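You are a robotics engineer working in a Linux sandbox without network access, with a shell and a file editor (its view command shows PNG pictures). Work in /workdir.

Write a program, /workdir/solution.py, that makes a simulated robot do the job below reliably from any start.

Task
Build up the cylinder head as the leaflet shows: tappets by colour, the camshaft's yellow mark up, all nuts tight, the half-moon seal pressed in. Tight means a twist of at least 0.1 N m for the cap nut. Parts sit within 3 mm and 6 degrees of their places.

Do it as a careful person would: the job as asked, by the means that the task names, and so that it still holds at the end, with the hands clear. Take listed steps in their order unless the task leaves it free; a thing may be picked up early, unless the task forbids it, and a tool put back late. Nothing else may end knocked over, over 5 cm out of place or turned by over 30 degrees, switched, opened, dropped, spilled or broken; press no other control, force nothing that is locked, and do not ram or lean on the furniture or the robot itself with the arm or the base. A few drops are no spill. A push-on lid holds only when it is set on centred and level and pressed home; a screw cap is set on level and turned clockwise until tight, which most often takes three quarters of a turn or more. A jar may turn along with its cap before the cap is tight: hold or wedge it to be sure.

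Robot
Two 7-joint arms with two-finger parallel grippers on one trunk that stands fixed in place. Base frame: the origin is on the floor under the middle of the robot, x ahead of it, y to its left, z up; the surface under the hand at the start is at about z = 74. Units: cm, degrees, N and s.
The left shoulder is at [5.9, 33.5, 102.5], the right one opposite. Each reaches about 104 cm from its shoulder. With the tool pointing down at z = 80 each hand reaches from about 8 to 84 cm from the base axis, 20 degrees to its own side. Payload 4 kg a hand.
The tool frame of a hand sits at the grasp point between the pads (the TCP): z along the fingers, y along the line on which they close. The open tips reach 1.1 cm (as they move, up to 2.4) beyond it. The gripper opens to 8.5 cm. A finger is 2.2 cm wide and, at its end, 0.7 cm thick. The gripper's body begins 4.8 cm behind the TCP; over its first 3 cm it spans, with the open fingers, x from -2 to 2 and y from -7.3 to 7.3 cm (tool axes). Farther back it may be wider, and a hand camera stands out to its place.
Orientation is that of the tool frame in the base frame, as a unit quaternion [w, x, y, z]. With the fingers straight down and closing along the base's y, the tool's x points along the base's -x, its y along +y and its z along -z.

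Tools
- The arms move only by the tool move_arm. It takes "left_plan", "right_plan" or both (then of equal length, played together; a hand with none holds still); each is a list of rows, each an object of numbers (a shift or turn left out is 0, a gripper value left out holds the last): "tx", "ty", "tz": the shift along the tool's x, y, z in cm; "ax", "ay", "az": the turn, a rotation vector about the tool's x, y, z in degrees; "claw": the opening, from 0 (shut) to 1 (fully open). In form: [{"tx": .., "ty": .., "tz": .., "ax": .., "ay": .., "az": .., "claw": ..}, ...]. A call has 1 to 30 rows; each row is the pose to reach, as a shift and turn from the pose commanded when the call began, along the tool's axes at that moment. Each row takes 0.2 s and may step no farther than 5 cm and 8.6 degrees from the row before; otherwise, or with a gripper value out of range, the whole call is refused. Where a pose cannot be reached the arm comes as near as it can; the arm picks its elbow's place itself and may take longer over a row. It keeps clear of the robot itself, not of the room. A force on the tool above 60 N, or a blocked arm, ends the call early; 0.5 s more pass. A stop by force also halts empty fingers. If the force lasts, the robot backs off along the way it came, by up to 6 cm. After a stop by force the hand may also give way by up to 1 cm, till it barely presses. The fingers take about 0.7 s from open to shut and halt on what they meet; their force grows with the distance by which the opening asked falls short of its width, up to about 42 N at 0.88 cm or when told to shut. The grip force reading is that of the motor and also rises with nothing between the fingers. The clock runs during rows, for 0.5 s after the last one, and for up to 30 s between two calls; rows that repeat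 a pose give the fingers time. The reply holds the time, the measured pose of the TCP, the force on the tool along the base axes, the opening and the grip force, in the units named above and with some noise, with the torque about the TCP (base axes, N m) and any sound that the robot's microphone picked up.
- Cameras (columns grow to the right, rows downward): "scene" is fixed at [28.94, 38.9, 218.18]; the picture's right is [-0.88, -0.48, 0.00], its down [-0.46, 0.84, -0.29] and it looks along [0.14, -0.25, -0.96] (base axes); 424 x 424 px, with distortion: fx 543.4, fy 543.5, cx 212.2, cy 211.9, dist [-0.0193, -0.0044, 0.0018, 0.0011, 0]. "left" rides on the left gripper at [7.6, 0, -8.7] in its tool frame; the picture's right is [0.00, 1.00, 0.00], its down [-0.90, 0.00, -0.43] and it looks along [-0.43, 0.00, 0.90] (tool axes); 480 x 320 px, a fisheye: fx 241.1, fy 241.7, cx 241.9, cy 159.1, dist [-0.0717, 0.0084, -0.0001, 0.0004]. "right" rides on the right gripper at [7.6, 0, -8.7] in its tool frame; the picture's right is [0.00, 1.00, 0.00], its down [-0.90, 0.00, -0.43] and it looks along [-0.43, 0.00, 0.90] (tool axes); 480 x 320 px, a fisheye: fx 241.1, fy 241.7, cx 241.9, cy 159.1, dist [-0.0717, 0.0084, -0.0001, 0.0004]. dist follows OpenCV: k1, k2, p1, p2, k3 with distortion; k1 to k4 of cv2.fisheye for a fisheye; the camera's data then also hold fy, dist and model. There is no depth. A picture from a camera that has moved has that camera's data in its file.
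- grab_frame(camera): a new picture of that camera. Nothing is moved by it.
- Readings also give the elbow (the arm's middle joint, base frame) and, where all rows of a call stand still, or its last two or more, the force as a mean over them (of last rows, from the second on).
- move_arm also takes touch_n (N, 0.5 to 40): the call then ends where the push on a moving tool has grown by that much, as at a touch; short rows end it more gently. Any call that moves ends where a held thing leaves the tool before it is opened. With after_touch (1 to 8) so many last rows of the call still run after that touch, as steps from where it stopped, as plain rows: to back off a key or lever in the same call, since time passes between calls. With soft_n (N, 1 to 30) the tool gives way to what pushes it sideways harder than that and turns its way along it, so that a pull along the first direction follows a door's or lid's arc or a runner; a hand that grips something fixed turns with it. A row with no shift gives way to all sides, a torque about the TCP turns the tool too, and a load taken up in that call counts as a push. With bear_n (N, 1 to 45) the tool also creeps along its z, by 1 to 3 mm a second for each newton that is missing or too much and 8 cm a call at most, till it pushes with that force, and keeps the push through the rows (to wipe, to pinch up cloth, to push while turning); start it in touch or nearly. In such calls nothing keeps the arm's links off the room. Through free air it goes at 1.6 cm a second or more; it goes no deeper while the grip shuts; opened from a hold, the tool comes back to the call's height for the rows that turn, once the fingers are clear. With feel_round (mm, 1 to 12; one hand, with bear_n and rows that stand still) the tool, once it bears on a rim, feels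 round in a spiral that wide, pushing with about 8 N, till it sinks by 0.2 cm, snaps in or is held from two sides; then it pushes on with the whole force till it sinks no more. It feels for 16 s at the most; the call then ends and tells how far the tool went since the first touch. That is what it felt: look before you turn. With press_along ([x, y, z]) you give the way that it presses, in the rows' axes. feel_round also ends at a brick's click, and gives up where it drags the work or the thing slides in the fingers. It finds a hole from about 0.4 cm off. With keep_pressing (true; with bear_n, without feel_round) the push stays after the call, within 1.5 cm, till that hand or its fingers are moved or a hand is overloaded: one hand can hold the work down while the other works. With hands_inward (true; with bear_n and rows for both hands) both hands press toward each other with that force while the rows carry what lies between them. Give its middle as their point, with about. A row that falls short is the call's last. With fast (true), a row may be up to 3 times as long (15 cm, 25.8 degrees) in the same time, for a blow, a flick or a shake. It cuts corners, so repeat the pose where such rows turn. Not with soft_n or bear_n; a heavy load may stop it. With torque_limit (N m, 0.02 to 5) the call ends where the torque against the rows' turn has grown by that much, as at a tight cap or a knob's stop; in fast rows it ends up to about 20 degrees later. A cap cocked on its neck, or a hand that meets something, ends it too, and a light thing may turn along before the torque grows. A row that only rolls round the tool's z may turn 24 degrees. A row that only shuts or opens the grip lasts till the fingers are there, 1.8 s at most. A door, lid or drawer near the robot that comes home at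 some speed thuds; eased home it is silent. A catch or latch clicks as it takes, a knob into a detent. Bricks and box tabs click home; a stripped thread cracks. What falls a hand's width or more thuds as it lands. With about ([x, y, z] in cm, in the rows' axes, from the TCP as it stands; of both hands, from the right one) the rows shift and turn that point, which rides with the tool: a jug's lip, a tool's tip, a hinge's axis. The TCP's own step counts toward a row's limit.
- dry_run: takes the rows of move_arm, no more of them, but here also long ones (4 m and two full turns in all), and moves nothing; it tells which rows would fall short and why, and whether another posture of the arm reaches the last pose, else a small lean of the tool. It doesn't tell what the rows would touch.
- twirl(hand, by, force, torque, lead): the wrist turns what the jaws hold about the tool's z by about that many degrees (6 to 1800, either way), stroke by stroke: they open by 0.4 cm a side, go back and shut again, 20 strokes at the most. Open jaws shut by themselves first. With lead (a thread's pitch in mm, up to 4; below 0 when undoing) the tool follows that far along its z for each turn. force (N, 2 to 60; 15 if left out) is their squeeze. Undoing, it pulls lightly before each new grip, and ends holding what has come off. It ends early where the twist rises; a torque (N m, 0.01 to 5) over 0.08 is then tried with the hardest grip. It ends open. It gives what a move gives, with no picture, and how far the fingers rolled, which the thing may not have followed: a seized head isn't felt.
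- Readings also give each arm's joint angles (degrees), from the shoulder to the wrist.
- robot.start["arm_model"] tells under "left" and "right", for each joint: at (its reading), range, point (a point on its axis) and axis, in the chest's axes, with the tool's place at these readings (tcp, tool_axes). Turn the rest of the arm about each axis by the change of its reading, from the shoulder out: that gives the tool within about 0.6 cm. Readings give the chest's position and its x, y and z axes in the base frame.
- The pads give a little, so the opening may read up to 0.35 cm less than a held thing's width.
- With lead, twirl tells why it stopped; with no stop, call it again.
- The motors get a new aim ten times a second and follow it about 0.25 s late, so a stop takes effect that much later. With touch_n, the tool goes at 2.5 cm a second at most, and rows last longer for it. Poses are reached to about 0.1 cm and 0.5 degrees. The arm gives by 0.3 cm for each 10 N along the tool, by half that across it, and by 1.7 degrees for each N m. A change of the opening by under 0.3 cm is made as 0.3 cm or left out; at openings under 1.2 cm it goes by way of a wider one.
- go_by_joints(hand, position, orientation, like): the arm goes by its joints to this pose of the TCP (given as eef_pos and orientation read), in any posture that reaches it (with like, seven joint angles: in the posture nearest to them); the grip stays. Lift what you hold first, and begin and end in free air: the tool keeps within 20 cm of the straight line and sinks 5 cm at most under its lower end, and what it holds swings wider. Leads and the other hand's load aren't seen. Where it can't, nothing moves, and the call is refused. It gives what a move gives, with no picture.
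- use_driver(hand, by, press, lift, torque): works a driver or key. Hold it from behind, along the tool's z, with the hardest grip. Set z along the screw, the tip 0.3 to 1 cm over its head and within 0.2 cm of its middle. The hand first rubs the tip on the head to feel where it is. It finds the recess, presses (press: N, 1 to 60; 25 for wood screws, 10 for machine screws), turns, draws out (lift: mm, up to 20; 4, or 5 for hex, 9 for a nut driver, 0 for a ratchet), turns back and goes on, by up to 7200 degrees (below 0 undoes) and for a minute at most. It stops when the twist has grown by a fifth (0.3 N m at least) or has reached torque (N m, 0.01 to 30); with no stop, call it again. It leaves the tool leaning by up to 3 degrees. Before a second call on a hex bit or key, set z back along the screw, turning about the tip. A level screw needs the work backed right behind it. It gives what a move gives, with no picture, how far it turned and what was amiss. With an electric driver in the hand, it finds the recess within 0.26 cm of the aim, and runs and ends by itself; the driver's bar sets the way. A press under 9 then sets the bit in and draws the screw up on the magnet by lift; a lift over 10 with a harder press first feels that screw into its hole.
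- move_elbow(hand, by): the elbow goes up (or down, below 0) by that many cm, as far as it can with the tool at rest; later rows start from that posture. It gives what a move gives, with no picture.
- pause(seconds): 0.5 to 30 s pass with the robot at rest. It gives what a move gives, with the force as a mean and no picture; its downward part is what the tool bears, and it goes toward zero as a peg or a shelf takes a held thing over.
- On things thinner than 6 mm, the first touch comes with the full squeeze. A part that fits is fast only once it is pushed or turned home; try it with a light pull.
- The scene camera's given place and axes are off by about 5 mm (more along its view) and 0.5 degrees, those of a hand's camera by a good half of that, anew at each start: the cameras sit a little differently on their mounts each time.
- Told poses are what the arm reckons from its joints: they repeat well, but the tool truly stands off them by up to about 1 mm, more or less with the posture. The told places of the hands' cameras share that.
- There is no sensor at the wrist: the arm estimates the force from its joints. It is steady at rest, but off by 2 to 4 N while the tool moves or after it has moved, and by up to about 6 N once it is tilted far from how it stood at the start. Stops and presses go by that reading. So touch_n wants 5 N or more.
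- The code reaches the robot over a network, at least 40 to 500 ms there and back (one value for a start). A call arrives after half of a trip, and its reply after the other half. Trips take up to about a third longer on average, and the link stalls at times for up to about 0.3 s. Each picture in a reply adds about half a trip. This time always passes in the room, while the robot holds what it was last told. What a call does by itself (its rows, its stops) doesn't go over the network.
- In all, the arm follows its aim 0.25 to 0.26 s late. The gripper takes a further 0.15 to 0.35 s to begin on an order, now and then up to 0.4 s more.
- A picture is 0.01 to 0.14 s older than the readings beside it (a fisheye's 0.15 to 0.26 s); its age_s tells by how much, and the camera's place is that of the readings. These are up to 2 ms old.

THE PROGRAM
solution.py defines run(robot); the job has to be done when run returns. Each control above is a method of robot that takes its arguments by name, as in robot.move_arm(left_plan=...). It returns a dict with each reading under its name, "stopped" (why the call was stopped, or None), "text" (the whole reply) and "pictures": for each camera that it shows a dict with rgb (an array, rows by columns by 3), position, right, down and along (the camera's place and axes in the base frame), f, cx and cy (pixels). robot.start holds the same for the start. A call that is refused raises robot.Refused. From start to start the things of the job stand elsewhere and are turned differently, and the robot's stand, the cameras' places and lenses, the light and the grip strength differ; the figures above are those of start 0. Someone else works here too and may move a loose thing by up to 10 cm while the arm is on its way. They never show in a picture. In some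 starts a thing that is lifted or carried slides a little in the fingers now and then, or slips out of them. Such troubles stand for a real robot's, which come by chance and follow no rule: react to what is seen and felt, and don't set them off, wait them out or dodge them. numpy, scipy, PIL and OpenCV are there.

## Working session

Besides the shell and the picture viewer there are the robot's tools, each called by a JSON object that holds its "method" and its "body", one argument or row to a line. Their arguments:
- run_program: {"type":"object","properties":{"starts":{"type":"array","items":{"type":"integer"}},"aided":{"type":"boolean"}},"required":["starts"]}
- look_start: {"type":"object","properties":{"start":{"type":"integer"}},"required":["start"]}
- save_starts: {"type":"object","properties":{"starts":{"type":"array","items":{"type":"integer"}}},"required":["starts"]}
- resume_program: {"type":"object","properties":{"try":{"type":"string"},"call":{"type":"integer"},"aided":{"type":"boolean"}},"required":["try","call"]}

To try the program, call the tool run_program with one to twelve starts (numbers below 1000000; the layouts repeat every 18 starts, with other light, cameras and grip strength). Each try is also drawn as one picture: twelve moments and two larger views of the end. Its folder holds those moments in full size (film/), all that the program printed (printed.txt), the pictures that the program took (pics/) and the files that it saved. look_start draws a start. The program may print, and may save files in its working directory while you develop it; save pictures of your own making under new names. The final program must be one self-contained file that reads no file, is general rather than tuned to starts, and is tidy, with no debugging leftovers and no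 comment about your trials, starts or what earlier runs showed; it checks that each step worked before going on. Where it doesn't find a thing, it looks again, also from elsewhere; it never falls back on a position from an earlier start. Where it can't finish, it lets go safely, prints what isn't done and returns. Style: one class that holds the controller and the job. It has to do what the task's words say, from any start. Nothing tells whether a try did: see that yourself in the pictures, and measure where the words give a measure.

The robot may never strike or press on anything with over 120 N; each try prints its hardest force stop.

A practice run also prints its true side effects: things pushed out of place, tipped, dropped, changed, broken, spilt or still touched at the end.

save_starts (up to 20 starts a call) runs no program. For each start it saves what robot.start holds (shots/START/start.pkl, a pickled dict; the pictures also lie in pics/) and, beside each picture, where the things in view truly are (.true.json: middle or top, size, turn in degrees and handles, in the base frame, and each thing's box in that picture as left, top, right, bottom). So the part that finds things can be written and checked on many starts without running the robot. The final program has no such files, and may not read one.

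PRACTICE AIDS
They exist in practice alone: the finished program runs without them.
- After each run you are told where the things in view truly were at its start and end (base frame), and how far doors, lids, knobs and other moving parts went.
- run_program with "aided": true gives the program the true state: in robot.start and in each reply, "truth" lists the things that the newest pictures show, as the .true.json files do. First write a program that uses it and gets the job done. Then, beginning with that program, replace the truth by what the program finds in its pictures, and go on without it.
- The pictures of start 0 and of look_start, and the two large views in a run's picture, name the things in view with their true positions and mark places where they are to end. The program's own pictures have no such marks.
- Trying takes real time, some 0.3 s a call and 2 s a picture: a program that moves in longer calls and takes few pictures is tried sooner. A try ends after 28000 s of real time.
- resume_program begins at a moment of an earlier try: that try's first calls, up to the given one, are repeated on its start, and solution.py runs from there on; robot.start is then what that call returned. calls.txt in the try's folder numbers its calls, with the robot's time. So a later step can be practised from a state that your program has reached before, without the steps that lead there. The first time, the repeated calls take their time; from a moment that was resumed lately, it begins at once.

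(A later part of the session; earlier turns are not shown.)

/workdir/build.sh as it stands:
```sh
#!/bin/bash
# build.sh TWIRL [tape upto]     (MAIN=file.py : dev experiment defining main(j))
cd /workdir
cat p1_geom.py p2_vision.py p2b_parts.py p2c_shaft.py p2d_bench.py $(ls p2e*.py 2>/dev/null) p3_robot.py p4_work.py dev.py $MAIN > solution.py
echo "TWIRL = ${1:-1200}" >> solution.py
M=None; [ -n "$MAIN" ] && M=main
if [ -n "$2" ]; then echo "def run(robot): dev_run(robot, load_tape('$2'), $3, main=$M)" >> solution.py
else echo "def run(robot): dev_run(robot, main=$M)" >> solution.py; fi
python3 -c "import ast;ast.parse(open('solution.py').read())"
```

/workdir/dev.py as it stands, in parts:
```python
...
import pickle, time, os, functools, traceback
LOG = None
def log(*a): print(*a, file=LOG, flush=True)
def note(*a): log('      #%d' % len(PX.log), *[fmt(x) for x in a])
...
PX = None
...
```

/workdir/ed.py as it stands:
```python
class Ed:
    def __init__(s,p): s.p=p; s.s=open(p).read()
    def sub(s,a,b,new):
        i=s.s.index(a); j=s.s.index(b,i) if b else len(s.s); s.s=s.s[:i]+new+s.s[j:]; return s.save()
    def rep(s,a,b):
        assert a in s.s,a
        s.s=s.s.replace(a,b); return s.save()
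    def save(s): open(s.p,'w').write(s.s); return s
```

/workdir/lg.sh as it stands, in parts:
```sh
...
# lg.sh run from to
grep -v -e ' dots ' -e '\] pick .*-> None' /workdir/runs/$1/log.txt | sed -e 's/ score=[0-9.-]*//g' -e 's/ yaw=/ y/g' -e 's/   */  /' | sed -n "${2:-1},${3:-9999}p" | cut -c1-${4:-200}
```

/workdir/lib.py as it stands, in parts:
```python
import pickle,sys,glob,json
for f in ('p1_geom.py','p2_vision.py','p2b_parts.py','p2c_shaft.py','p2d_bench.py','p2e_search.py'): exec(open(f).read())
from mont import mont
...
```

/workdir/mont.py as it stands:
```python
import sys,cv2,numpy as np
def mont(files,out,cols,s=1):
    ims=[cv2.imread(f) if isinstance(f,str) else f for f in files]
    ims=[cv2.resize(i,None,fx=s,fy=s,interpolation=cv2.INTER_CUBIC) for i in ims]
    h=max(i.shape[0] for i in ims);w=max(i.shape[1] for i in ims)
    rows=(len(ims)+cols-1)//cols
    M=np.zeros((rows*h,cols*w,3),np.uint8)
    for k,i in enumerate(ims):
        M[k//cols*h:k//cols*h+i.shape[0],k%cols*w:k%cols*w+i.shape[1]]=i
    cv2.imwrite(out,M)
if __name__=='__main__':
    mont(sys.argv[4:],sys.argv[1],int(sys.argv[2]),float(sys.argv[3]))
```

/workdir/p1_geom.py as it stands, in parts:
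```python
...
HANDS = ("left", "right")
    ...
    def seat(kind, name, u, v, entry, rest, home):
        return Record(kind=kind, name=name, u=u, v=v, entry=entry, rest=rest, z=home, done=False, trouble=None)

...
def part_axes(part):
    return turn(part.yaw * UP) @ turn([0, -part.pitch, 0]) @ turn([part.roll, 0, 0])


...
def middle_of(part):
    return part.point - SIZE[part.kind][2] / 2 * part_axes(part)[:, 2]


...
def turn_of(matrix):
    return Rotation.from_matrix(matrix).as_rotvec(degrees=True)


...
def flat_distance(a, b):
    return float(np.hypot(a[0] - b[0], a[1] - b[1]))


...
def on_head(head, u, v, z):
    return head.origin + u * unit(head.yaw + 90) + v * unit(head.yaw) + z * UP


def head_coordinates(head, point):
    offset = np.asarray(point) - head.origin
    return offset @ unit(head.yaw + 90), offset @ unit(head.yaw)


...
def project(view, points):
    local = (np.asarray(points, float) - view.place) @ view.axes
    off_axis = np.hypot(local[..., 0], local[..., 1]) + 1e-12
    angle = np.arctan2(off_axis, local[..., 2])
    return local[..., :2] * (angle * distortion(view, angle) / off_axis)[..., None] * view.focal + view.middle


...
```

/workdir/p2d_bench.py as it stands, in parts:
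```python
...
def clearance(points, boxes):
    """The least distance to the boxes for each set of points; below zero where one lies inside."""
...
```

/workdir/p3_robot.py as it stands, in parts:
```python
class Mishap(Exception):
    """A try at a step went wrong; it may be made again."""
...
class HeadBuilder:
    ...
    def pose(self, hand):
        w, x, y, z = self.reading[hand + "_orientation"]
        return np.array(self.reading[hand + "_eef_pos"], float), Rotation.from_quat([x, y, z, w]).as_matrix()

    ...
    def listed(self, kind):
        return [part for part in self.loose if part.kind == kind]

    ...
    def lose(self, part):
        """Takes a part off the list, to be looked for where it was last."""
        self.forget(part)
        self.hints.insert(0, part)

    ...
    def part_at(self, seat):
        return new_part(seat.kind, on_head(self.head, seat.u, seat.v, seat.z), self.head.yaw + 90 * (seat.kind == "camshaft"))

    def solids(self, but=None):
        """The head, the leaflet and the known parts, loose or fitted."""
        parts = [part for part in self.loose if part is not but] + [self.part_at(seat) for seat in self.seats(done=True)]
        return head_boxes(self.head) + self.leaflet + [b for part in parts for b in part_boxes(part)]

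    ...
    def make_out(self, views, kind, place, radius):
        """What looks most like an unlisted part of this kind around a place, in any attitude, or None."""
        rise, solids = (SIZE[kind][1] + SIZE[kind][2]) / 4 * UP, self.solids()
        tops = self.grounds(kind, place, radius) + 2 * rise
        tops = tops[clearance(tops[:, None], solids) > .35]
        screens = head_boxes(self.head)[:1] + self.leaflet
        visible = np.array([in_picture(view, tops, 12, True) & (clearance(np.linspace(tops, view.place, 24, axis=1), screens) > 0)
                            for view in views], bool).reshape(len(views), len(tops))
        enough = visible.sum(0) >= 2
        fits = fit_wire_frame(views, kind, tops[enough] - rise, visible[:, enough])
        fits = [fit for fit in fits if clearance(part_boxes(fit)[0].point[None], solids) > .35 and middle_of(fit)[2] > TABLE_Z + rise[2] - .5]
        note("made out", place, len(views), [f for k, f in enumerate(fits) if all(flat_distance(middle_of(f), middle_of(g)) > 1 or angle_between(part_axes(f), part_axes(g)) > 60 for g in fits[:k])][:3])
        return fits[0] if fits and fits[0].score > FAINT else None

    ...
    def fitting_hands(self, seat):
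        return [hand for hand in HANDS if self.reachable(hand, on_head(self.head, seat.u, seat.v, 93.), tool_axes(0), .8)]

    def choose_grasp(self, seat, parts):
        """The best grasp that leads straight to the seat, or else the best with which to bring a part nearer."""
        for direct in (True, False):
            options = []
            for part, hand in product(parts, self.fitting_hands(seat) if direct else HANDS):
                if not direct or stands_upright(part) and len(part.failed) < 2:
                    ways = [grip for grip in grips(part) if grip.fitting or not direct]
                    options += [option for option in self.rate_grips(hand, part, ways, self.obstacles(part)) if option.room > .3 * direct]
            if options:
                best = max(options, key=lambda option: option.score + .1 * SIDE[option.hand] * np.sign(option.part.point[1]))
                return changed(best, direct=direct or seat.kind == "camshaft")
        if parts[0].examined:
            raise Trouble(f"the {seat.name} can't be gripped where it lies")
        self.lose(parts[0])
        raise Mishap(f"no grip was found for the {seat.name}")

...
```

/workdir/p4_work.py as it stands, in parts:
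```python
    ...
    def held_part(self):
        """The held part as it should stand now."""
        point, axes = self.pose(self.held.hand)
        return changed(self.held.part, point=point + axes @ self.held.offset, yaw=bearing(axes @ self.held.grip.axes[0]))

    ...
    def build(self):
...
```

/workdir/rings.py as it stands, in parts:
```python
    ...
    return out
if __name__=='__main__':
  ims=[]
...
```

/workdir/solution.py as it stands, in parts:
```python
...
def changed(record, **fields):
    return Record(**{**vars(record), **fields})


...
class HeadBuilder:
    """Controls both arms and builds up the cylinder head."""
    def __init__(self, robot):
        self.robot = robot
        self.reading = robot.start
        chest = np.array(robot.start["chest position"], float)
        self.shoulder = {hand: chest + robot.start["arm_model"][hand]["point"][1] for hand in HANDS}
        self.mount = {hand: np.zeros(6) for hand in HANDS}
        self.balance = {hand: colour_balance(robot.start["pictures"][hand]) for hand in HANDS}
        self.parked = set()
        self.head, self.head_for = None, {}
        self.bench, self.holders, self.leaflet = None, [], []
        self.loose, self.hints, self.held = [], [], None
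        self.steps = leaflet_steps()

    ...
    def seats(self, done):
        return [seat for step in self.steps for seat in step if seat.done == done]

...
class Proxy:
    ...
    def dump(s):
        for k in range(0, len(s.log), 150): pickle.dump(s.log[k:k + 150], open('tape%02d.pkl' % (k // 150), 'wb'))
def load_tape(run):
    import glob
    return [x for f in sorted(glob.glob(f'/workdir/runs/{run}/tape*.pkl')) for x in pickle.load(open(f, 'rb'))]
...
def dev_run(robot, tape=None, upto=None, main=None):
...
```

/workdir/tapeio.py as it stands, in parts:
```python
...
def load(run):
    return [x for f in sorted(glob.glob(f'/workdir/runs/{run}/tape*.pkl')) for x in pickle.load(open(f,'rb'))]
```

```bash
cd /workdir && python3 - <<'E'
from ed import Ed
Ed('p3_robot.py').rep('self.fitting_hands(seat) if direct else HANDS','self.fitting_hands(seat) if direct or seat.kind == "camshaft" else HANDS')
E
cat > x_drop.py <<'E'
def main(j):
    rng = np.random.default_rng(int(abs(j.robot.start['left_eef_pos'][0]) * 1000))
    dropped = set(); old = j.route; oldfit = j.fit; cur = []
    def fit(seat): cur[:] = [seat]; oldfit(seat)
    j.fit = fit
    def route(hand, *a):
        poses = old(hand, *a); seat = cur[0] if cur else None
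        if j.held and seat.name not in dropped and seat.kind in DROP:
            dropped.add(seat.name); k = int(rng.integers(0, max(1, int(len(poses) * .8) - 2))); start, axes = j.pose(hand); rows = []
            for n, (point, target) in enumerate(poses[:min(k + 4, 22)]):
                row = dict(zip(("tx", "ty", "tz", "ax", "ay", "az"), np.r_[axes.T @ (point - start), turn_of(axes.T @ target)].tolist())); rows.append(row)
            for row in rows[-4:]: row['claw'] = min((j.held.opening + 1.) / 8.5, 1)
            j.reading = j.robot.move_arm(**{hand + '_plan': rows}); note('NOTE drop', seat.name, j.pose(hand)[0])
            j.lose(j.held_part()); j.held = None
            raise Mishap('dropped')
        return poses
    j.route = route
    oldmo = j.make_out
    def mo(views, kind, place, radius):
        r = oldmo(views, kind, place, radius)
        N = {'red': 'exhaust tappet', 'blue': 'inlet tappet', 'cap': 'bearing cap', 'nut': 'cap nut', 'seal': 'half-moon seal', 'camshaft': 'camshaft'}[kind]
        tr = {tuple(t['centre']): t for e in PX.log[-14:] for t in e[2].get('truth', []) if t['name'] == N and clearance(np.array([t['centre']]), j.solids()[18:]) > 0}
        note('TRUTH', [(t['centre'], t['yaw'], t['tilt']) for t in tr.values()], r and middle_of(r))
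        return r
    j.make_out = mo
    j.build()
DROP = ('red', 'blue', 'cap', 'nut', 'seal')
E
MAIN=x_drop.py ./build.sh 60
```

```text
(no output)
```

{"method": "run_program", "body": {
  "starts": [10,13],
  "aided": true
}}

```text
start 10: the program ran to its end; ended at 3173 s after 1787 calls; force stops 0; side effects: none; picture: runs/016_start10/film.png
truly, at the start (base frame, cm): inlet tappet middle [79.2, 34.3, 75.3], turned -13.0 degrees; exhaust tappet middle [67.8, 40.8, 76.1], turned -101.0 degrees; inlet tappet middle [65.7, 30.1, 76.1], turned -101.0 degrees; exhaust tappet middle [91.8, 37.4, 75.3], turned -168.0 degrees; inlet tappet middle [79.9, 24.0, 75.3], turned -44.0 degrees; exhaust tappet middle [66.7, 35.5, 76.1], turned -101.0 degrees; camshaft middle [48.2, 8.3, 77.4], turned -101.0 degrees; bearing cap middle [44.8, -12.5, 75.0], turned 71.0 degrees; bearing cap middle [64.5, -24.4, 75.0], turned -2.0 degrees; bearing cap middle [46.0, -42.4, 75.0], turned 126.0 degrees; cap nut middle [55.5, -18.5, 74.7], turned -79.0 degrees; cap nut middle [51.9, -16.3, 74.7], turned 177.0 degrees; cap nut middle [57.5, -22.7, 74.7], turned 72.0 degrees; cap nut middle [47.3, -19.1, 74.7], turned -103.0 degrees; cap nut middle [60.8, -17.0, 74.7], turned -58.0 degrees; cap nut middle [41.5, -26.3, 74.7], turned -117.0 degrees
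truly, at the end (base frame, cm): camshaft middle [63.9, 5.1, 84.2], turned -101.0 degrees; bearing cap middle [36.1, -5.4, 74.9], turned -179.0 degrees; bearing cap middle [64.5, -24.4, 75.0], turned -3.0 degrees; bearing cap middle [46.0, -42.4, 75.0], turned 126.0 degrees; cap nut middle [55.5, -18.5, 74.7], turned -79.0 degrees; cap nut middle [51.9, -16.3, 74.7], turned 177.0 degrees; cap nut middle [57.5, -22.7, 74.7], turned 72.0 degrees; cap nut middle [57.4, -2.9, 82.5], turned -131.0 degrees; cap nut middle [60.9, -16.8, 74.7], turned -64.0 degrees; cap nut middle [64.2, -6.2, 87.6], turned 176.0 degrees; half-moon seal middle [60.4, -12.3, 83.2], turned -102.0 degrees

start 13: the program ran to its end; ended at 10463 s after 5802 calls; force stops 0; side effects: ch exhaust3 on the floor; ch cap2 was dropped, not set down; ch inlet1 was dropped, not set down; ch cap3 was dropped, not set down; ch inlet2 was dropped, not set down; picture: runs/016_start13/film.png
truly, at the start (base frame, cm): inlet tappet middle [69.4, 25.9, 75.3], turned 123.0 degrees; exhaust tappet middle [44.0, 33.3, 75.3], turned -46.0 degrees; inlet tappet middle [54.5, 21.1, 76.1], turned -95.0 degrees; exhaust tappet middle [65.7, 42.4, 75.3], turned -143.0 degrees; inlet tappet middle [60.9, 20.6, 76.1], turned -95.0 degrees; exhaust tappet middle [54.9, 26.6, 76.1], turned -95.0 degrees; camshaft middle [39.8, -2.6, 77.4], turned -95.0 degrees; bearing cap middle [70.9, -12.3, 75.0], turned 142.0 degrees; bearing cap middle [71.1, -42.5, 75.0], turned 18.0 degrees; bearing cap middle [37.1, -43.4, 75.0], turned -115.0 degrees; cap nut middle [41.6, -24.9, 74.7], turned 179.0 degrees; cap nut middle [38.3, -32.2, 74.7], turned 24.0 degrees; cap nut middle [45.1, -27.6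, 74.7], turned -71.0 degrees; cap nut middle [55.6, -31.5, 74.7], turned 98.0 degrees; half-moon seal middle [55.0, -55.8, 74.9], turned -153.0 degrees
truly, at the end (base frame, cm): inlet tappet middle [55.8, -3.5, 81.4], turned 57.0 degrees; inlet tappet middle [56.5, 5.3, 81.4], turned -108.0 degrees; exhaust tappet middle [54.7, -17.4, 81.4], turned -151.0 degrees; inlet tappet middle [55.1, -12.3, 81.4], turned 122.0 degrees; exhaust tappet middle [-5.6, 87.6, 1.4], turned -33.0 degrees; camshaft middle [55.7, -4.0, 84.2], turned -94.0 degrees; bearing cap middle [54.9, -14.9, 85.2], turned -96.0 degrees; bearing cap middle [56.2, 2.7, 85.2], turned 86.0 degrees; bearing cap middle [55.6, -6.1, 85.2], turned 86.0 degrees; cap nut middle [52.0, -25.9, 74.7], turned 43.0 degrees; cap nut middle [58.1, -6.3, 87.6], turned 57.0 degrees; cap nut middle [58.3, -11.0, 82.5], turned 55.0 degrees; cap nut middle [57.4, -15.0, 87.6], turned 49.0 degrees; cap nut middle [52.4, -14.7, 87.6], turned 52.0 degrees; cap nut middle [53.1, -5.9, 87.6], turned 60.0 degrees; half-moon seal middle [54.4, -21.6, 83.2], turned -95.0 degrees
```

```bash
cd /workdir && cat > dl.sh <<'E'
#!/bin/bash
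# dl.sh run from to : drop/search story
grep -e MISHAP -e 'NOTE' -e 'made out' -e TRUTH -e Error -e blocked /workdir/runs/$1/log.txt | grep -v 'dropped$' | python3 -c "
import sys,re
for l in sys.stdin:
    l=re.sub(r'(yaw|roll|pitch)=(-?\d+)\.?\d*',lambda m:m[1][0]+m[2],l.strip()); l=l.replace('score=0','s').replace('MISHAP','M').replace('made out','mo').replace('NOTE ','')
    l=re.sub(r'(\d\d+\.\d)\d',r'\1',l); l=re.sub(r'\{(red|blue|cap|nut|seal) ','{',l); l=re.sub(r'mo \[(\d+)\.\d+,(-?\d+).*?\]',r'mo \1,\2',l); print(l[:${4:-150}])" | sed -n "${2:-1},${3:-60}p"
E
chmod +x dl.sh; tail -1 runs/016_start10/log.txt; ./dl.sh 016_start10 1 90
```

```text
real 2639.1450464725494 sim 3173.1
#90 drop red tappet in bore 1 [55.6,15.6,94.8]
#110 mo 55,15 6 [{[57.8,18.7,75.3] y-17 r90 s.35},{[58.6,21.2,75.3] y162 r90 s.27},{[58.7,19.8,74.3] y83 r164 s.25}]
#110 TRUTH [[[58.2,20.0,75.4],164.0,90]] [58.2,19.9,75.3]
#149 mo 38,-17 6 [{[38.2,-17.9,75.3] y-148 r90 s.33},{[39.6,-20.1,75.3] y31 r90 s.26},{[39.1,-18.9,74.0] y9 r-180 s.21}]
#149 TRUTH [[[39.0,-19.1,75.4],32.0,90]] [38.9,-19.0,75.3]
#188 mo 36,-33 6 [{[37.0,-33.0,76.6] y-5 s.49},{[37.0,-33.0,74.0] y-6 r180 s.42},{[36.0,-33.0,75.3] y-89 r90 s.22}]
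#188 TRUTH [[[37.0,-33.1,75.3],-146.0,0]] [37.0,-33.0,75.3]
#226 drop blue tappet in bore 4 [64.5,13.9,95.0]
#247 mo 64,14 6 [{[64.0,15.4,81.8] y-9 r180 s.36},{[50.1,15.1,76.2] y-102 r90 s.18},{[71.8,28.1,76.9] y170 r90 s.17}]
#247 TRUTH [[[64.0,15.4,83.1],107.0,180]] [64.0,15.4,83.1]
#283 mo 56,29 6 [{[57.3,29.7,75.5] y-2 r90 s.34},{[57.4,32.3,75.5] y178 r90 s.25},{[57.5,31.0,74.0] y-3 r-180 s.21}]
#283 TRUTH [[[57.5,31.0,75.5],-3.0,90]] [57.3,31.0,75.5]
#319 mo 55,28 6 [{[55.0,29.3,76.6] y7 s.53},{[55.0,29.3,74.0] y7 r180 s.46},{[54.3,30.4,75.5] y-142 r90 s.19}]
#319 TRUTH [[[55.1,29.4,75.3],48.0,0]] [55.0,29.3,75.3]
#356 drop red tappet in bore 5 [66.2,28.8,95.0]
#375 mo 66,28 6 [{[72.9,21.9,76.6] y-12 s.49},{[72.9,21.9,74.0] y-12 r-180 s.42},{[73.8,20.9,75.3] y44 r90 s.25}]
#375 TRUTH [[[73.0,21.9,75.3],-73.0,0]] [72.9,21.9,75.3]
#396 mo 72,21 6 [{[72.9,21.9,76.6] y11 s.49},{[72.9,21.9,74.0] y11 r180 s.42},{[73.7,20.8,75.3] y33 r90 s.2}]
#396 TRUTH [[[73.0,21.9,75.3],-73.0,0]] [72.9,21.9,75.3]
#435 drop blue tappet in bore 6 [55.2,27.5,95.0]
#454 mo 55,27 6 [{[57.4,26.0,76.6] y11 s.52},{[57.4,26.0,74.0] y-20 r180 s.45},{[56.0,25.7,75.5] y-69 r90 s.19}]
#454 TRUTH [[[57.4,26.1,75.3],-9.0,0]] [57.4,26.0,75.3]
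#490 drop blue tappet in bore 2 [73.2,42.7,94.9]
#509 mo 73,42 6 [{[77.8,33.6,76.6] y-2 s.53},{[77.8,33.6,74.0] y-2 r180 s.46},{[77.5,32.3,75.5] y-7 r90 s.24}]
#509 TRUTH [[[77.9,33.7,75.3],-29.0,0]] [77.8,33.6,75.3]
#529 mo 77,33 6 [{[77.8,33.6,76.6] y-10 s.47},{[77.8,33.6,74.0] y-10 r-180 s.4},{[77.8,33.6,76.3] y-140 r38 s.29}]
#529 TRUTH [[[77.9,33.7,75.3],-29.0,0]] [77.8,33.6,75.3]
#583 drop red tappet in bore 3 [69.7,45.9,95.0]
#602 mo 70,46 6 [{[84.9,51.3,75.3] y144 r90 s.28},{[84.0,50.3,74.0] y2 r180 s.21},{[73.0,33.2,74.9] y-12 r90 s.18}]
#602 TRUTH [[[84.2,50.3,75.4],-31.0,90]] [84.2,50.2,75.3]
#622 mo 84,51 6 [{[84.8,51.4,75.3] y149 r90 s.32},{[83.5,49.1,75.3] y-30 r90 s.25},{[84.1,50.3,74.0] y-5 r-180 s.23}]
#622 TRUTH [[[84.2,50.3,75.4],-31.0,90]] [84.1,50.3,75.3]
#656 mo 71,49 6 [{[71.9,49.6,75.3] y-122 r90 s.33},{[74.1,48.2,75.3] y57 r90 s.26},{[73.3,49.3,74.0] y0 r180 s.2}]
#656 TRUTH [[[73.1,49.0,75.4],58.0,90]] [73.0,48.9,75.3]
#692 mo 67,53 6 [{[67.0,53.0,76.6] y1 s.5},{[67.0,53.0,74.0] y-0 r180 s.43},{[73.8,39.6,75.2] y-0 r109 s.17}]
#692 TRUTH [[[67.0,53.1,75.3],179.0,0]] [67.0,53.0,75.3]
#701 opening 0.0 2.7
#702 M red tappet in bore 3 the red was not gripped squarely
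#723 mo 67,53 6 [{[62.5,58.7,76.6] y-5 s.47},{[62.5,58.7,74.0] y-1 r-180 s.39},{[61.5,60.0,75.3] y-147 r90 s.2}]
#723 TRUTH [[[62.5,58.8,75.3],173.0,0]] [62.5,58.7,75.3]
#743 mo 62,58 6 [{[62.5,58.7,76.6] y-12 s.48},{[62.5,58.7,74.0] y-12 r-180 s.41},{[62.0,59.9,75.3] y-163 r90 s.16}]
#743 TRUTH [[[62.5,58.8,75.3],173.0,0]] [62.5,58.7,75.3]
#810 drop bearing cap 2 [60.7,0.86,94.9]
#831 mo 60,0 6 [{[69.6,-3.43,78.1] y78 s.32},{[70.9,-3.65,77.2] y79 r90 s.3},{[68.7,-3.3,77.0] y77 r-90 s.29}]
#831 TRUTH [[[36.1,-5.4,74.9],-179.0,90],[[64.5,-24.4,75.0],-2.0,0]] [69.6,-3.43,77.1]
#851 mo 69,-3 6 [{[68.5,-4.27,86.1] y77 s.24},{[67.7,-0.63,83.8] y79 s.24},{[67.2,-2.79,83.8] y79 s.24}]
#851 TRUTH [[[36.1,-5.4,74.9],-179.0,90],[[64.5,-24.4,75.0],-2.0,0]] [68.5,-4.27,85.1]
#871 mo 53,-16 6 [{[65.7,-9.38,83.8] y78 s.25},{[55.5,-7.57,83.2] y77 r-90 s.25},{[62.5,-24.1,76.0] y87 s.24}]
#871 TRUTH [[[36.1,-5.4,74.9],-179.0,90],[[64.5,-24.4,75.0],-2.0,0]] [65.7,-9.38,82.8]
#892 mo 65,-9 6 [{[66.7,-9.41,83.0] y78 r90 s.24},{[65.8,-9.14,83.8] y78 s.24},{[66.0,-8.14,83.8] y78 s.22}]
#892 TRUTH [[[36.1,-5.4,74.9],-179.0,90],[[64.5,-24.4,75.0],-2.0,0]] [65.8,-9.22,83.0]
#912 mo 64,-7 6 [{[55.2,0.39,76.1] y79 r17 s.28},{[57.4,-0.04,85.0] y79 s.28},{[55.9,0.22,76.7] y79 r90 s.26}]
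#912 TRUTH [[[36.1,-5.4,74.9],-179.0,90],[[64.5,-24.4,75.0],-2.0,0]] [55.0,0.44,75.2]
#932 mo 55,0 6 [{[56.4,-2.66,83.2] y79 r-90 s.26},{[57.6,-2.4,84.9] y79 r90 s.24},{[55.7,-1.8,85.1] y77 r-90 s.23}]
#932 TRUTH [[[36.1,-5.4,74.9],-179.0,90],[[64.5,-24.4,75.0],-2.0,0]] [57.4,-2.85,83.2]
#953 mo 68,12 6 [{[71.5,1.85,76.0] y77 s.32},{[70.9,3.38,74.5] y77 r-90 s.29},{[60.2,15.6,83.2] y78 r-90 s.28}]
#953 TRUTH [[[36.1,-5.4,74.9],-179.0,90],[[64.5,-24.4,75.0],-2.0,0]] [71.5,1.85,75.0]
#974 mo 71,1 6 [{[70.7,2.01,75.4] y78 s.34},{[71.0,3.54,75.5] y78 p-5 s.32},{[69.6,1.12,74.9] y78 r-90 s.29}]
#974 TRUTH [[[36.1,-5.4,74.9],-179.0,90],[[64.5,-24.4,75.0],-2.0,0]] [70.7,2.01,74.4]
#974 M TROUBLE bearing cap 2 the bearing cap 2 can't be gripped where it lies
#975 M TROUBLE bearing cap 3 the bearing cap 3 can't be gripped where it lies
#976 M TROUBLE bearing cap 1 the bearing cap 1 can't be gripped where it lies
#993 drop nut 2 [61.5,-8.39,94.8]
#1014 mo 61,-8 6 [{[55.1,-14.4,75.4] y29 s.4},{[55.0,-14.5,74.0] y24 r-180 s.35},{[55.3,-15.2,74.5] y21 r90 s.24}]
#1014 TRUTH [[[55.2,-14.5,74.7],-126.0,0]] [55.1,-14.4,74.7]
#1034 mo 55,-14 6 [{[55.1,-14.4,75.4] y31 s.35},{[55.1,-14.4,74.0] y31 r180 s.3},{[52.1,-15.6,74.9] y151 r90 s.26}]
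#1034 TRUTH [[[55.2,-14.5,74.7],-126.0,0]] [55.1,-14.4,74.7]
#1091 drop nut 4 [65.8,2.43,94.9]
#1111 mo 65,2 6 [{[57.3,-2.89,81.8] y55 r-180 s.39},{[57.3,-2.89,83.5] y152 s.32},{[57.4,-2.81,83.2] y20 s.31}]
#1111 TRUTH [[[57.4,-2.9,82.5],-131.0,180]] [57.3,-2.89,82.5]
#1130 mo 57,-2 6 [{[57.3,-2.85,81.8] y47 r180 s.28},{[57.8,-2.87,83.3] y85 r90 s.22},{[57.3,-2.93,83.2] y117 s.22}]
#1130 TRUTH [[[57.4,-2.9,82.5],-131.0,180]] [57.3,-2.85,82.5]
#1151 mo 74,53 6 [{[85.0,62.1,74.3] y71 r90 s.04},{[74.6,39.7,75.4] y-152 s.03},{[74.4,40.3,74.0] y7 r180 s.03}]
#1151 TRUTH [[[57.4,-2.9,82.5],-131.0,180]] None
#1172 mo 44,45 6 [{[41.5,31.8,74.9] y-9 r90 score=-0.04},{[41.9,32.4,75.4] y22 score=-0.04},{[42.2,34.2,74.4] y85 r90 score=-0.05}]
#1172 TRUTH [[[57.4,-2.9,82.5],-131.0,180]] None
#1192 mo 64,-7 6 [{[57.4,-2.88,81.8] y28 r180 s.32},{[57.6,-2.76,83.2] y32 s.25},{[57.4,-2.72,83.7] y-133 s.24}]
#1192 TRUTH [[[57.4,-2.9,82.5],-131.0,180]] [57.4,-2.88,82.5]
#1212 mo 57,-2 6 [{[57.4,-2.88,81.8] y15 r180 s.26},{[57.3,-2.88,83.2] y-1 s.22},{[57.9,-3.01,83.4] y75 r90 s.21}]
#1212 TRUTH [[[57.4,-2.9,82.5],-131.0,180]] [57.4,-2.88,82.5]
#1233 mo 68,12 6 [{[61.2,20.2,75.6] y-10 r90 s.15},{[61.0,21.6,74.4] y174 r90 s.13}]
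#1233 TRUTH [[[57.4,-2.9,82.5],-131.0,180]] None
#1253 mo 45,-3 6 [{[57.5,-2.92,81.8] y52 r180 s.27},{[57.8,-2.13,82.7] y163 r90 s.24},{[56.6,-3.06,83.1] y-78 r90 s.24}]
#1253 TRUTH [[[57.4,-2.9,82.5],-131.0,180]] [57.5,-2.92,82.5]
#1273 mo 57,-2 6 [{[57.3,-2.88,81.8] y50 r180 s.26},{[57.3,-2.88,83.2] y-2 s.23},{[56.4,-2.82,83.4] y-94 r90 s.2}]
#1273 TRUTH [[[57.4,-2.9,82.5],-131.0,180]] [57.3,-2.88,82.5]
#1293 mo 49,15 6 [{[50.6,14.7,76.5] y-104 r90 s.07},{[51.9,14.3,76.6] y77 r90 s.06},{[61.4,12.0,87.2] y65 s.06}]
#1293 TRUTH [[[57.4,-2.9,82.5],-131.0,180]] None
#1313 mo 83,-11 6 [{[70.3,-3.59,74.9] y-100 r90 score=-0.06},{[69.4,-6.18,74.9] y-130 r90 score=-0.07},{[70.3,-7.19,74.9] y31 r90 score=-0.07}]
#1313 TRUTH [[[57.4,-2.9,82.5],-131.0,180]] None
```

```bash
cd /workdir; ./dl.sh 016_start10 91 999 130 | grep -v -e ' mo ' -e TRUTH; echo; ./dl.sh 016_start13 1 9999 110 | grep -A2 -e drop | grep -v '^--' | cut -c1-110;  ./dl.sh 016_start13 1 9999 130 | grep -v -e ' mo ' -e TRUTH -e drop
```

```text
#1621 M TROUBLE nut 4 the nut 4 can't be gripped where it lies
#1623 M TROUBLE nut 5 the nut 5 can't be gripped where it lies
#1624 M TROUBLE nut 6 the nut 6 can't be gripped where it lies
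#1625 M TROUBLE nut 1 the nut 1 can't be gripped where it lies
#1626 M TROUBLE nut 3 the nut 3 can't be gripped where it lies
#1642 drop half-moon seal [52.6,-24.2,94.9]
#1776 blocked, felt round

#91 drop red tappet in bore 1 [56.4,33.7,95.1]
#112 mo 56,33 6 [{[61.6,38.4,76.6] y-0 s.46},{[61.6,38.4,74.0] y-0 r-180 s.39},{[61.4,19.7,76.4] y30 r90 s.27}
#112 TRUTH [[[61.7,38.4,75.3],-170.0,0]] [61.6,38.4,75.3]
#189 drop blue tappet in bore 2 [60.3,17.6,94.9]
#208 mo 60,17 6 [{[67.5,20.8,75.5] y84 r90 s.26},{[61.3,25.9,74.7] y-12 r163 s.22},{[66.1,21.2,74.0] y3 r-180 
#208 TRUTH [[[66.2,21.0,75.5],-95.0,90]] [66.2,21.0,75.5]
#762 drop red tappet in bore 3 [48.6,16.5,94.9]
#781 mo 48,16 6 [{[51.0,22.2,75.3] y65 r90 s.31},{[49.7,22.9,74.0] y-7 r180 s.19},{[62.5,21.0,75.3] y111 r90 s
#781 TRUTH [[[49.9,22.8,75.4],-113.0,90]] [49.8,22.8,75.3]
#1283 drop blue tappet in bore 4 [61.2,7.82,94.8]
#1303 mo 61,7 6 [{[62.7,14.3,76.6] y-15 s.38},{[62.7,14.3,74.0] y-7 r-180 s.35},{[54.5,22.1,76.6] y178 r90 s.2
#1303 TRUTH [[[62.8,14.4,75.3],80.0,0]] [62.7,14.3,75.3]
#1358 drop red tappet in bore 5 [55.2,19.0,94.9]
#1377 mo 55,19 6 [{[61.1,32.6,75.2] y-162 r113 s.21},{[55.3,27.9,74.7] y173 r108 s.19},{[56.1,33.2,75.3] y137 
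#1377 TRUTH [[[-5.6,87.6,1.4],-33.0,90]] None
#4658 drop blue tappet in bore 6 [46.6,38.2,95.0]
#4677 mo 47,39 6 [{[55.2,33.5,75.5] y84 r90 s.17},{[55.4,32.2,74.9] y10 r180 s.15},{[53.8,28.5,75.5] y-3 r90 s
#4677 TRUTH [[[45.5,54.6,75.3],19.0,0]] None
#4807 drop bearing cap 1 [59.7,-23.1,94.9]
#4826 mo 59,-23 6 [{[63.8,-30.2,76.0] y127 s.49},{[64.5,-29.7,74.9] y127 r90 s.44},{[62.9,-30.8,74.9] y127 r-9
#4826 TRUTH [[[70.9,-12.3,75.0],142.0,0],[[63.8,-30.3,75.0],38.0,0]] [63.8,-30.2,75.0]
#4901 drop bearing cap 2 [50.9,-15.4,95.1]
#4922 mo 50,-15 6 [{[47.9,-21.9,74.9] y175 r90 s.34},{[47.6,-22.8,76.3] y175 p-14 s.28},{[47.8,-23.9,75.3] y17
#4922 TRUTH [[[47.8,-22.9,74.9],85.0,90]] [47.9,-22.9,74.9]
#5055 drop bearing cap 3 [57.3,-0.71,95.0]
#5074 mo 57,-0 6 [{[61.8,-1.22,83.1] y85 r90 s.24},{[55.2,-10.6,84.5] y93 r-180 s.23},{[56.3,-10.2,85.5] y87 r
#5074 TRUTH [[[71.3,-15.9,75.0],-86.0,0]] [60.8,-1.15,83.1]
#5211 drop nut 2 [50.3,-21.6,94.9]
#5230 mo 50,-21 6 [{[40.7,-20.9,74.0] y36 r-180 s.37},{[41.1,-21.0,75.6] y90 r30 s.32},{[54.8,-31.9,74.9] y-66
#5230 TRUTH [[[40.8,-21.0,74.7],5.0,180],[[55.6,-31.5,74.7],98.0,0]] [40.7,-20.9,74.7]
#5402 drop nut 1 [49.5,-19.8,95.0]
#5423 mo 49,-19 6 [{[45.4,-29.4,74.9] y-4 r90 s.38},{[45.6,-28.0,74.9] y172 r90 s.37},{[45.6,-28.7,75.4] y42 s
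#5423 TRUTH [[[45.5,-28.7,74.8],85.0,101],[[55.6,-31.5,74.7],98.0,0]] [45.5,-28.7,74.9]
#5518 drop nut 3 [54.9,-25.1,94.9]
#5538 mo 54,-25 6 [{[55.5,-31.3,75.4] y56 s.38},{[55.5,-31.4,74.0] y-18 r180 s.34},{[56.3,-31.2,74.9] y108 r90
#5538 TRUTH [[[41.6,-24.9,74.7],179.0,0],[[55.5,-31.4,74.7],82.0,0]] [55.5,-31.3,74.7]
#5596 drop nut 4 [52.6,-12.5,94.9]
#5615 mo 52,-12 6 [{[48.4,-17.2,85.6] y20 s.37},{[48.4,-17.3,84.0] y22 r-180 s.29},{[49.2,-17.4,84.7] y72 r90 
#5615 TRUTH [[[48.4,-17.2,84.9],161.0,0],[[59.9,-26.0,74.7],-6.0,0]] [48.4,-17.2,84.9]
#5673 drop nut 5 [55.7,-6.23,94.8]
#5694 mo 55,-6 6 [{[58.4,-11.0,81.8] y43 r180 s.34},{[58.3,-11.0,83.2] y-153 s.28},{[58.8,-10.5,82.7] y136 r90
#5694 TRUTH [[[58.3,-11.0,82.5],55.0,180],[[52.0,-25.9,74.7],43.0,0]] [58.4,-11.0,82.5]
#5730 drop half-moon seal [54.7,-42.3,95.0]
#5749 mo 54,-42 6 [{[56.6,-52.3,75.8] y132 s.43},{[55.8,-52.7,74.8] y-50 r90 s.39},{[57.1,-51.4,74.8] y127 r90
#5749 TRUTH [[[56.7,-52.2,74.9],-140.0,8]] [56.6,-52.3,74.9]
#2833 M red tappet in bore 5 the red tappet in bore 5 could not be fetched
#4229 M TROUBLE red tappet in bore 5 the red tappet in bore 5 can't be gripped where it lies
#4236 M blue tappet in bore 6 the blue is no longer where it was seen
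#5714 M TROUBLE nut 5 the nut 5 can't be gripped where it lies
#5715 M TROUBLE nut 6 the nut 6 can't be gripped where it lies
#5790 blocked, felt round
```

```bash
cd /workdir && free -g | head -2 && du -sh runs/016* && cat > cases.py <<'E'
# cases.py run : replays a run with its own solution.py and stores every make_out call in cases/
import sys,os,pickle,copy
run=sys.argv[1]; os.makedirs('/tmp/rp'+run,exist_ok=True); os.makedirs('/workdir/cases',exist_ok=True)
src=open(f'/workdir/runs/{run}/solution.py').read(); os.chdir('/tmp/rp'+run); RUN=run
exec(src)
T=load_tape(RUN); old=HeadBuilder.make_out; seen=set()
def mo(s,views,kind,place,radius):
    key=(kind,round(place[0]/3),round(place[1]/3),radius,len(s.seats(True)))
    if key not in seen:
        seen.add(key)
        tr={tuple(t['centre']):t for e in PX.log[-20:] for t in e[2].get('truth',[])}
        V=[changed(v,rgb=v.rgb.clip(0,255).astype(np.uint8)) for v in views]
        st={k:copy.deepcopy(v) for k,v in vars(s).items() if k in('shoulder','head','head_for','holders','leaflet','loose')}
        st['steps']=[[changed(x,trouble=None) for x in step] for step in s.steps]
        pickle.dump((V,kind,place,radius,st,list(tr.values())),open(f'/workdir/cases/{RUN}_{len(PX.log):05d}_{kind}.pkl','wb'))
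    return old(s,views,kind,place,radius)
HeadBuilder.make_out=mo
class R: Refused=RuntimeError
dev_run(R(),T,10**9,main=globals().get('main'))
E
(export OMP_NUM_THREADS=1 OPENBLAS_NUM_THREADS=1; timeout 560 python3 cases.py 016_start10 & timeout 560 python3 cases.py 016_start13; wait); ls cases | wc -l; ls cases | tail -1; tail -1 /tmp/rp016*/log.txt | cut -c1-100
```

```text
               total        used        free      shared  buff/cache   available
Mem:               3           0           3           0           0           3
319M	runs/016_start10
1.1G	runs/016_start13
192
016_start13_05768_seal.pkltail: option used in invalid context -- 1
```

```bash
cd /workdir && rm -rf runs/016_start13/pics runs/016_start10/pics && cat > ev.py <<'E'
import sys,glob,pickle,time
exec(''.join(open(f).read() for f in ('p1_geom.py','p2_vision.py','p2b_parts.py','p2c_shaft.py','p2d_bench.py','p2e_search.py','p3_robot.py','p4_work.py')))
N={'red':'exhaust tappet','blue':'inlet tappet','cap':'bearing cap','nut':'cap nut','seal':'half-moon seal'}
FITS=[]
def note(*a):
    if a[0]=='made out': FITS[:]=a[3]
def case(f):
    V,kind,place,radius,st,tr=pickle.load(open(f,'rb'))
    j=HeadBuilder.__new__(HeadBuilder); vars(j).update(st)
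    tr=[t for t in tr if t['name']==N[kind] and not any(flat_distance(t['centre'],middle_of(p))<1 for p in j.listed(kind)+[j.part_at(s) for s in j.seats(True) if s.kind==kind])]
    return j,[changed(v,rgb=v.rgb.astype(np.float32)) for v in V],kind,place,radius,tr
def one(f):
    j,V,kind,place,radius,tr=case(f); t=time.time(); j.make_out(V,kind,place,radius); t=time.time()-t
    true=alt=false=-1; err=None; fp=None
    for p in FITS:
        m=middle_of(p); near=[x for x in tr if np.linalg.norm(m-x['centre'])<2.5]
        tilt=np.degrees(np.arccos(part_axes(p)[2,2].clip(-1,1)))
        if not near:
            if p.score>false: false=p.score; fp=(np.round([*head_coordinates(j.head,m),m[2]],1).tolist(),int(tilt))
        elif abs(near[0]['tilt']-tilt)<25 and np.linalg.norm(m-near[0]['centre'])<.6 and true<0: true=p.score; err=np.linalg.norm(m-near[0]['centre'])
        else: alt=max(alt,p.score)
    want=[x for x in tr if flat_distance(x['centre'],place)<radius]
    return f[9:-4],kind,true,alt,false,fp,[(x['tilt'],round(flat_distance(x['centre'],place))) for x in want],err,t
if __name__=='__main__':
    import multiprocessing as mp
    cv2.setNumThreads(1)
    for kind in sys.argv[1:]:
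        F=sorted(glob.glob(f'cases/*{kind}*.pkl'))
        with mp.Pool(2) as P: R=P.map(one,F,1)
        print('==',kind,len(F),'t%.1f'%np.mean([r[-1] for r in R]),'maxerr %.2f'%max([r[7] or 0 for r in R]))
        for lo,hi in((0,30),(30,150),(150,181)):
            print(' tilt',lo,' '.join('%.2f%s'%(r[2],'' if r[2]-r[3]>.02 else '(alt%.2f %s d%d)'%(r[3],r[0][6:14],r[6][0][1])) for r in sorted(R,key=lambda r:r[2]) if r[6] and lo<=r[6][0][0]<hi).replace('0.','.'))
        print(' false',' '.join('%.2f %s %s'%(r[4],r[0][6:14],r[5]) for r in sorted(R,key=lambda r:-r[4])[:4]))
E
sed -i 's/for g in fits\[:k\])\]\[:3\])/for g in fits[:k])][:SHOW])/' p3_robot.py && sed -i 's/^LOG = None/LOG = None; SHOW = 3/' dev.py && sed -i 's/^FITS=\[\]/FITS=[]; SHOW=99/' ev.py; export OMP_NUM_THREADS=1 OPENBLAS_NUM_THREADS=1; time python3 ev.py cap nut red blue seal
```

```text
== cap 19 t3.8 maxerr 0.15
 tilt 0 .41 .44 .45 .46 .49
 tilt 30 .34 .35 .41
 tilt 150 
 false 0.34 10_00974 ([0.5, 7.4, 74.5], 0) 0.32 10_00953 ([0.5, 8.2, 75.0], 0) 0.32 10_00831 ([-5.0, 7.4, 77.1], 0) 0.31 13_05094 ([-1.9, 7.5, 75.6], 89)
== nut 40 t1.7 maxerr 0.14
 tilt 0 .35 .36 .37 .38 .40 .40 .41 .45
 tilt 30 .38(alt.37 13_05423 d10) .39 .42
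 tilt 150 .27 .27 .30 .34 .36 .36 .37 .37 .39
 false 0.28 13_05252 ([-20.0, -12.4, 74.9], 89) 0.28 13_05480 ([-20.2, -1.9, 74.9], 89) 0.27 13_05364 ([-20.0, -12.4, 74.9], 89) 0.27 10_01353 ([-19.9, 1.3, 74.9], 89)
== red 73 t1.7 maxerr 0.13
 tilt 0 .46 .48 .49 .49 .49 .50 .50 .51
 tilt 30 .26 .27 .28 .31 .31 .31 .33 .33 .35
 tilt 150 
 false 0.45 13_03811 ([47.6, -18.3, 75.3], 180) 0.45 13_02341 ([42.4, -12.0, 75.3], 180) 0.44 13_01838 ([26.2, -12.9, 75.3], 180) 0.44 13_02855 ([46.7, -14.4, 75.3], 179)
== blue 54 t1.7 maxerr 0.13
 tilt 0 .38 .43 .47 .48 .51 .52 .52 .53
 tilt 30 .25 .26 .26 .27 .28 .32 .32 .34 .35
 tilt 150 .36
 false 0.28 13_01303 ([26.7, -3.2, 76.7], 89) 0.28 13_00347 ([33.4, 10.0, 75.5], 62) 0.23 13_00247 ([27.0, -2.9, 76.4], 89) 0.23 13_00327 ([27.1, -3.2, 76.3], 89)
== seal 6 t1.4 maxerr 0.16
 tilt 0 .40 .43
 tilt 30 
 tilt 150 
 false 0.53 10_01661 ([-21.7, -0.7, 74.8], 89) 0.53 10_01715 ([-28.3, -9.0, 74.8], 89) 0.44 10_01754 ([-30.0, -18.8, 74.9], 0) 0.42 10_01680 ([-21.7, -0.7, 74.8], 89)
real	3m2.855s
user	5m49.051s
sys	0m5.693s
```

```bash
cd /workdir && cat > cv.py <<'E'
# cv.py case:x,y,z ... montage of a case's views
from ev import *
from mont import mont
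ims=[]
for a in sys.argv[1:]:
    c,p=a.split(':'); f=glob.glob(f'cases/*{c}*')[0]; j,V,kind,place,radius,tr=case(f)
    p=np.array(tr[0]['centre']) if not p else on_head(j.head,*map(float,p.split(',')))
    def crop(v,p,w=40,s=2):
        x,y=np.rint(project(v,p)).astype(int).clip(-50,[530,370]); im=np.pad(v.rgb[...,::-1].astype(np.uint8),((99,99),(99,99),(0,0)))[y+99-w:y+99+w,x+99-w:x+99+w]
        return cv2.resize(im,None,fx=s,fy=s,interpolation=cv2.INTER_CUBIC)
    ims+=([crop(v,p) for v in V]+[np.zeros((160,160,3),np.uint8)]*6)[:6]
mont(ims,'v/m.png',6,1)
E
python3 cv.py 13_00208: 13_01303:26.7,-3.2,76.7 13_00347:33.4,10,75.5 10_01130: 10_01353:-19.9,1.3,74.9 10_00974:0.5,7.4,74.5
```

```text
(no output)
```

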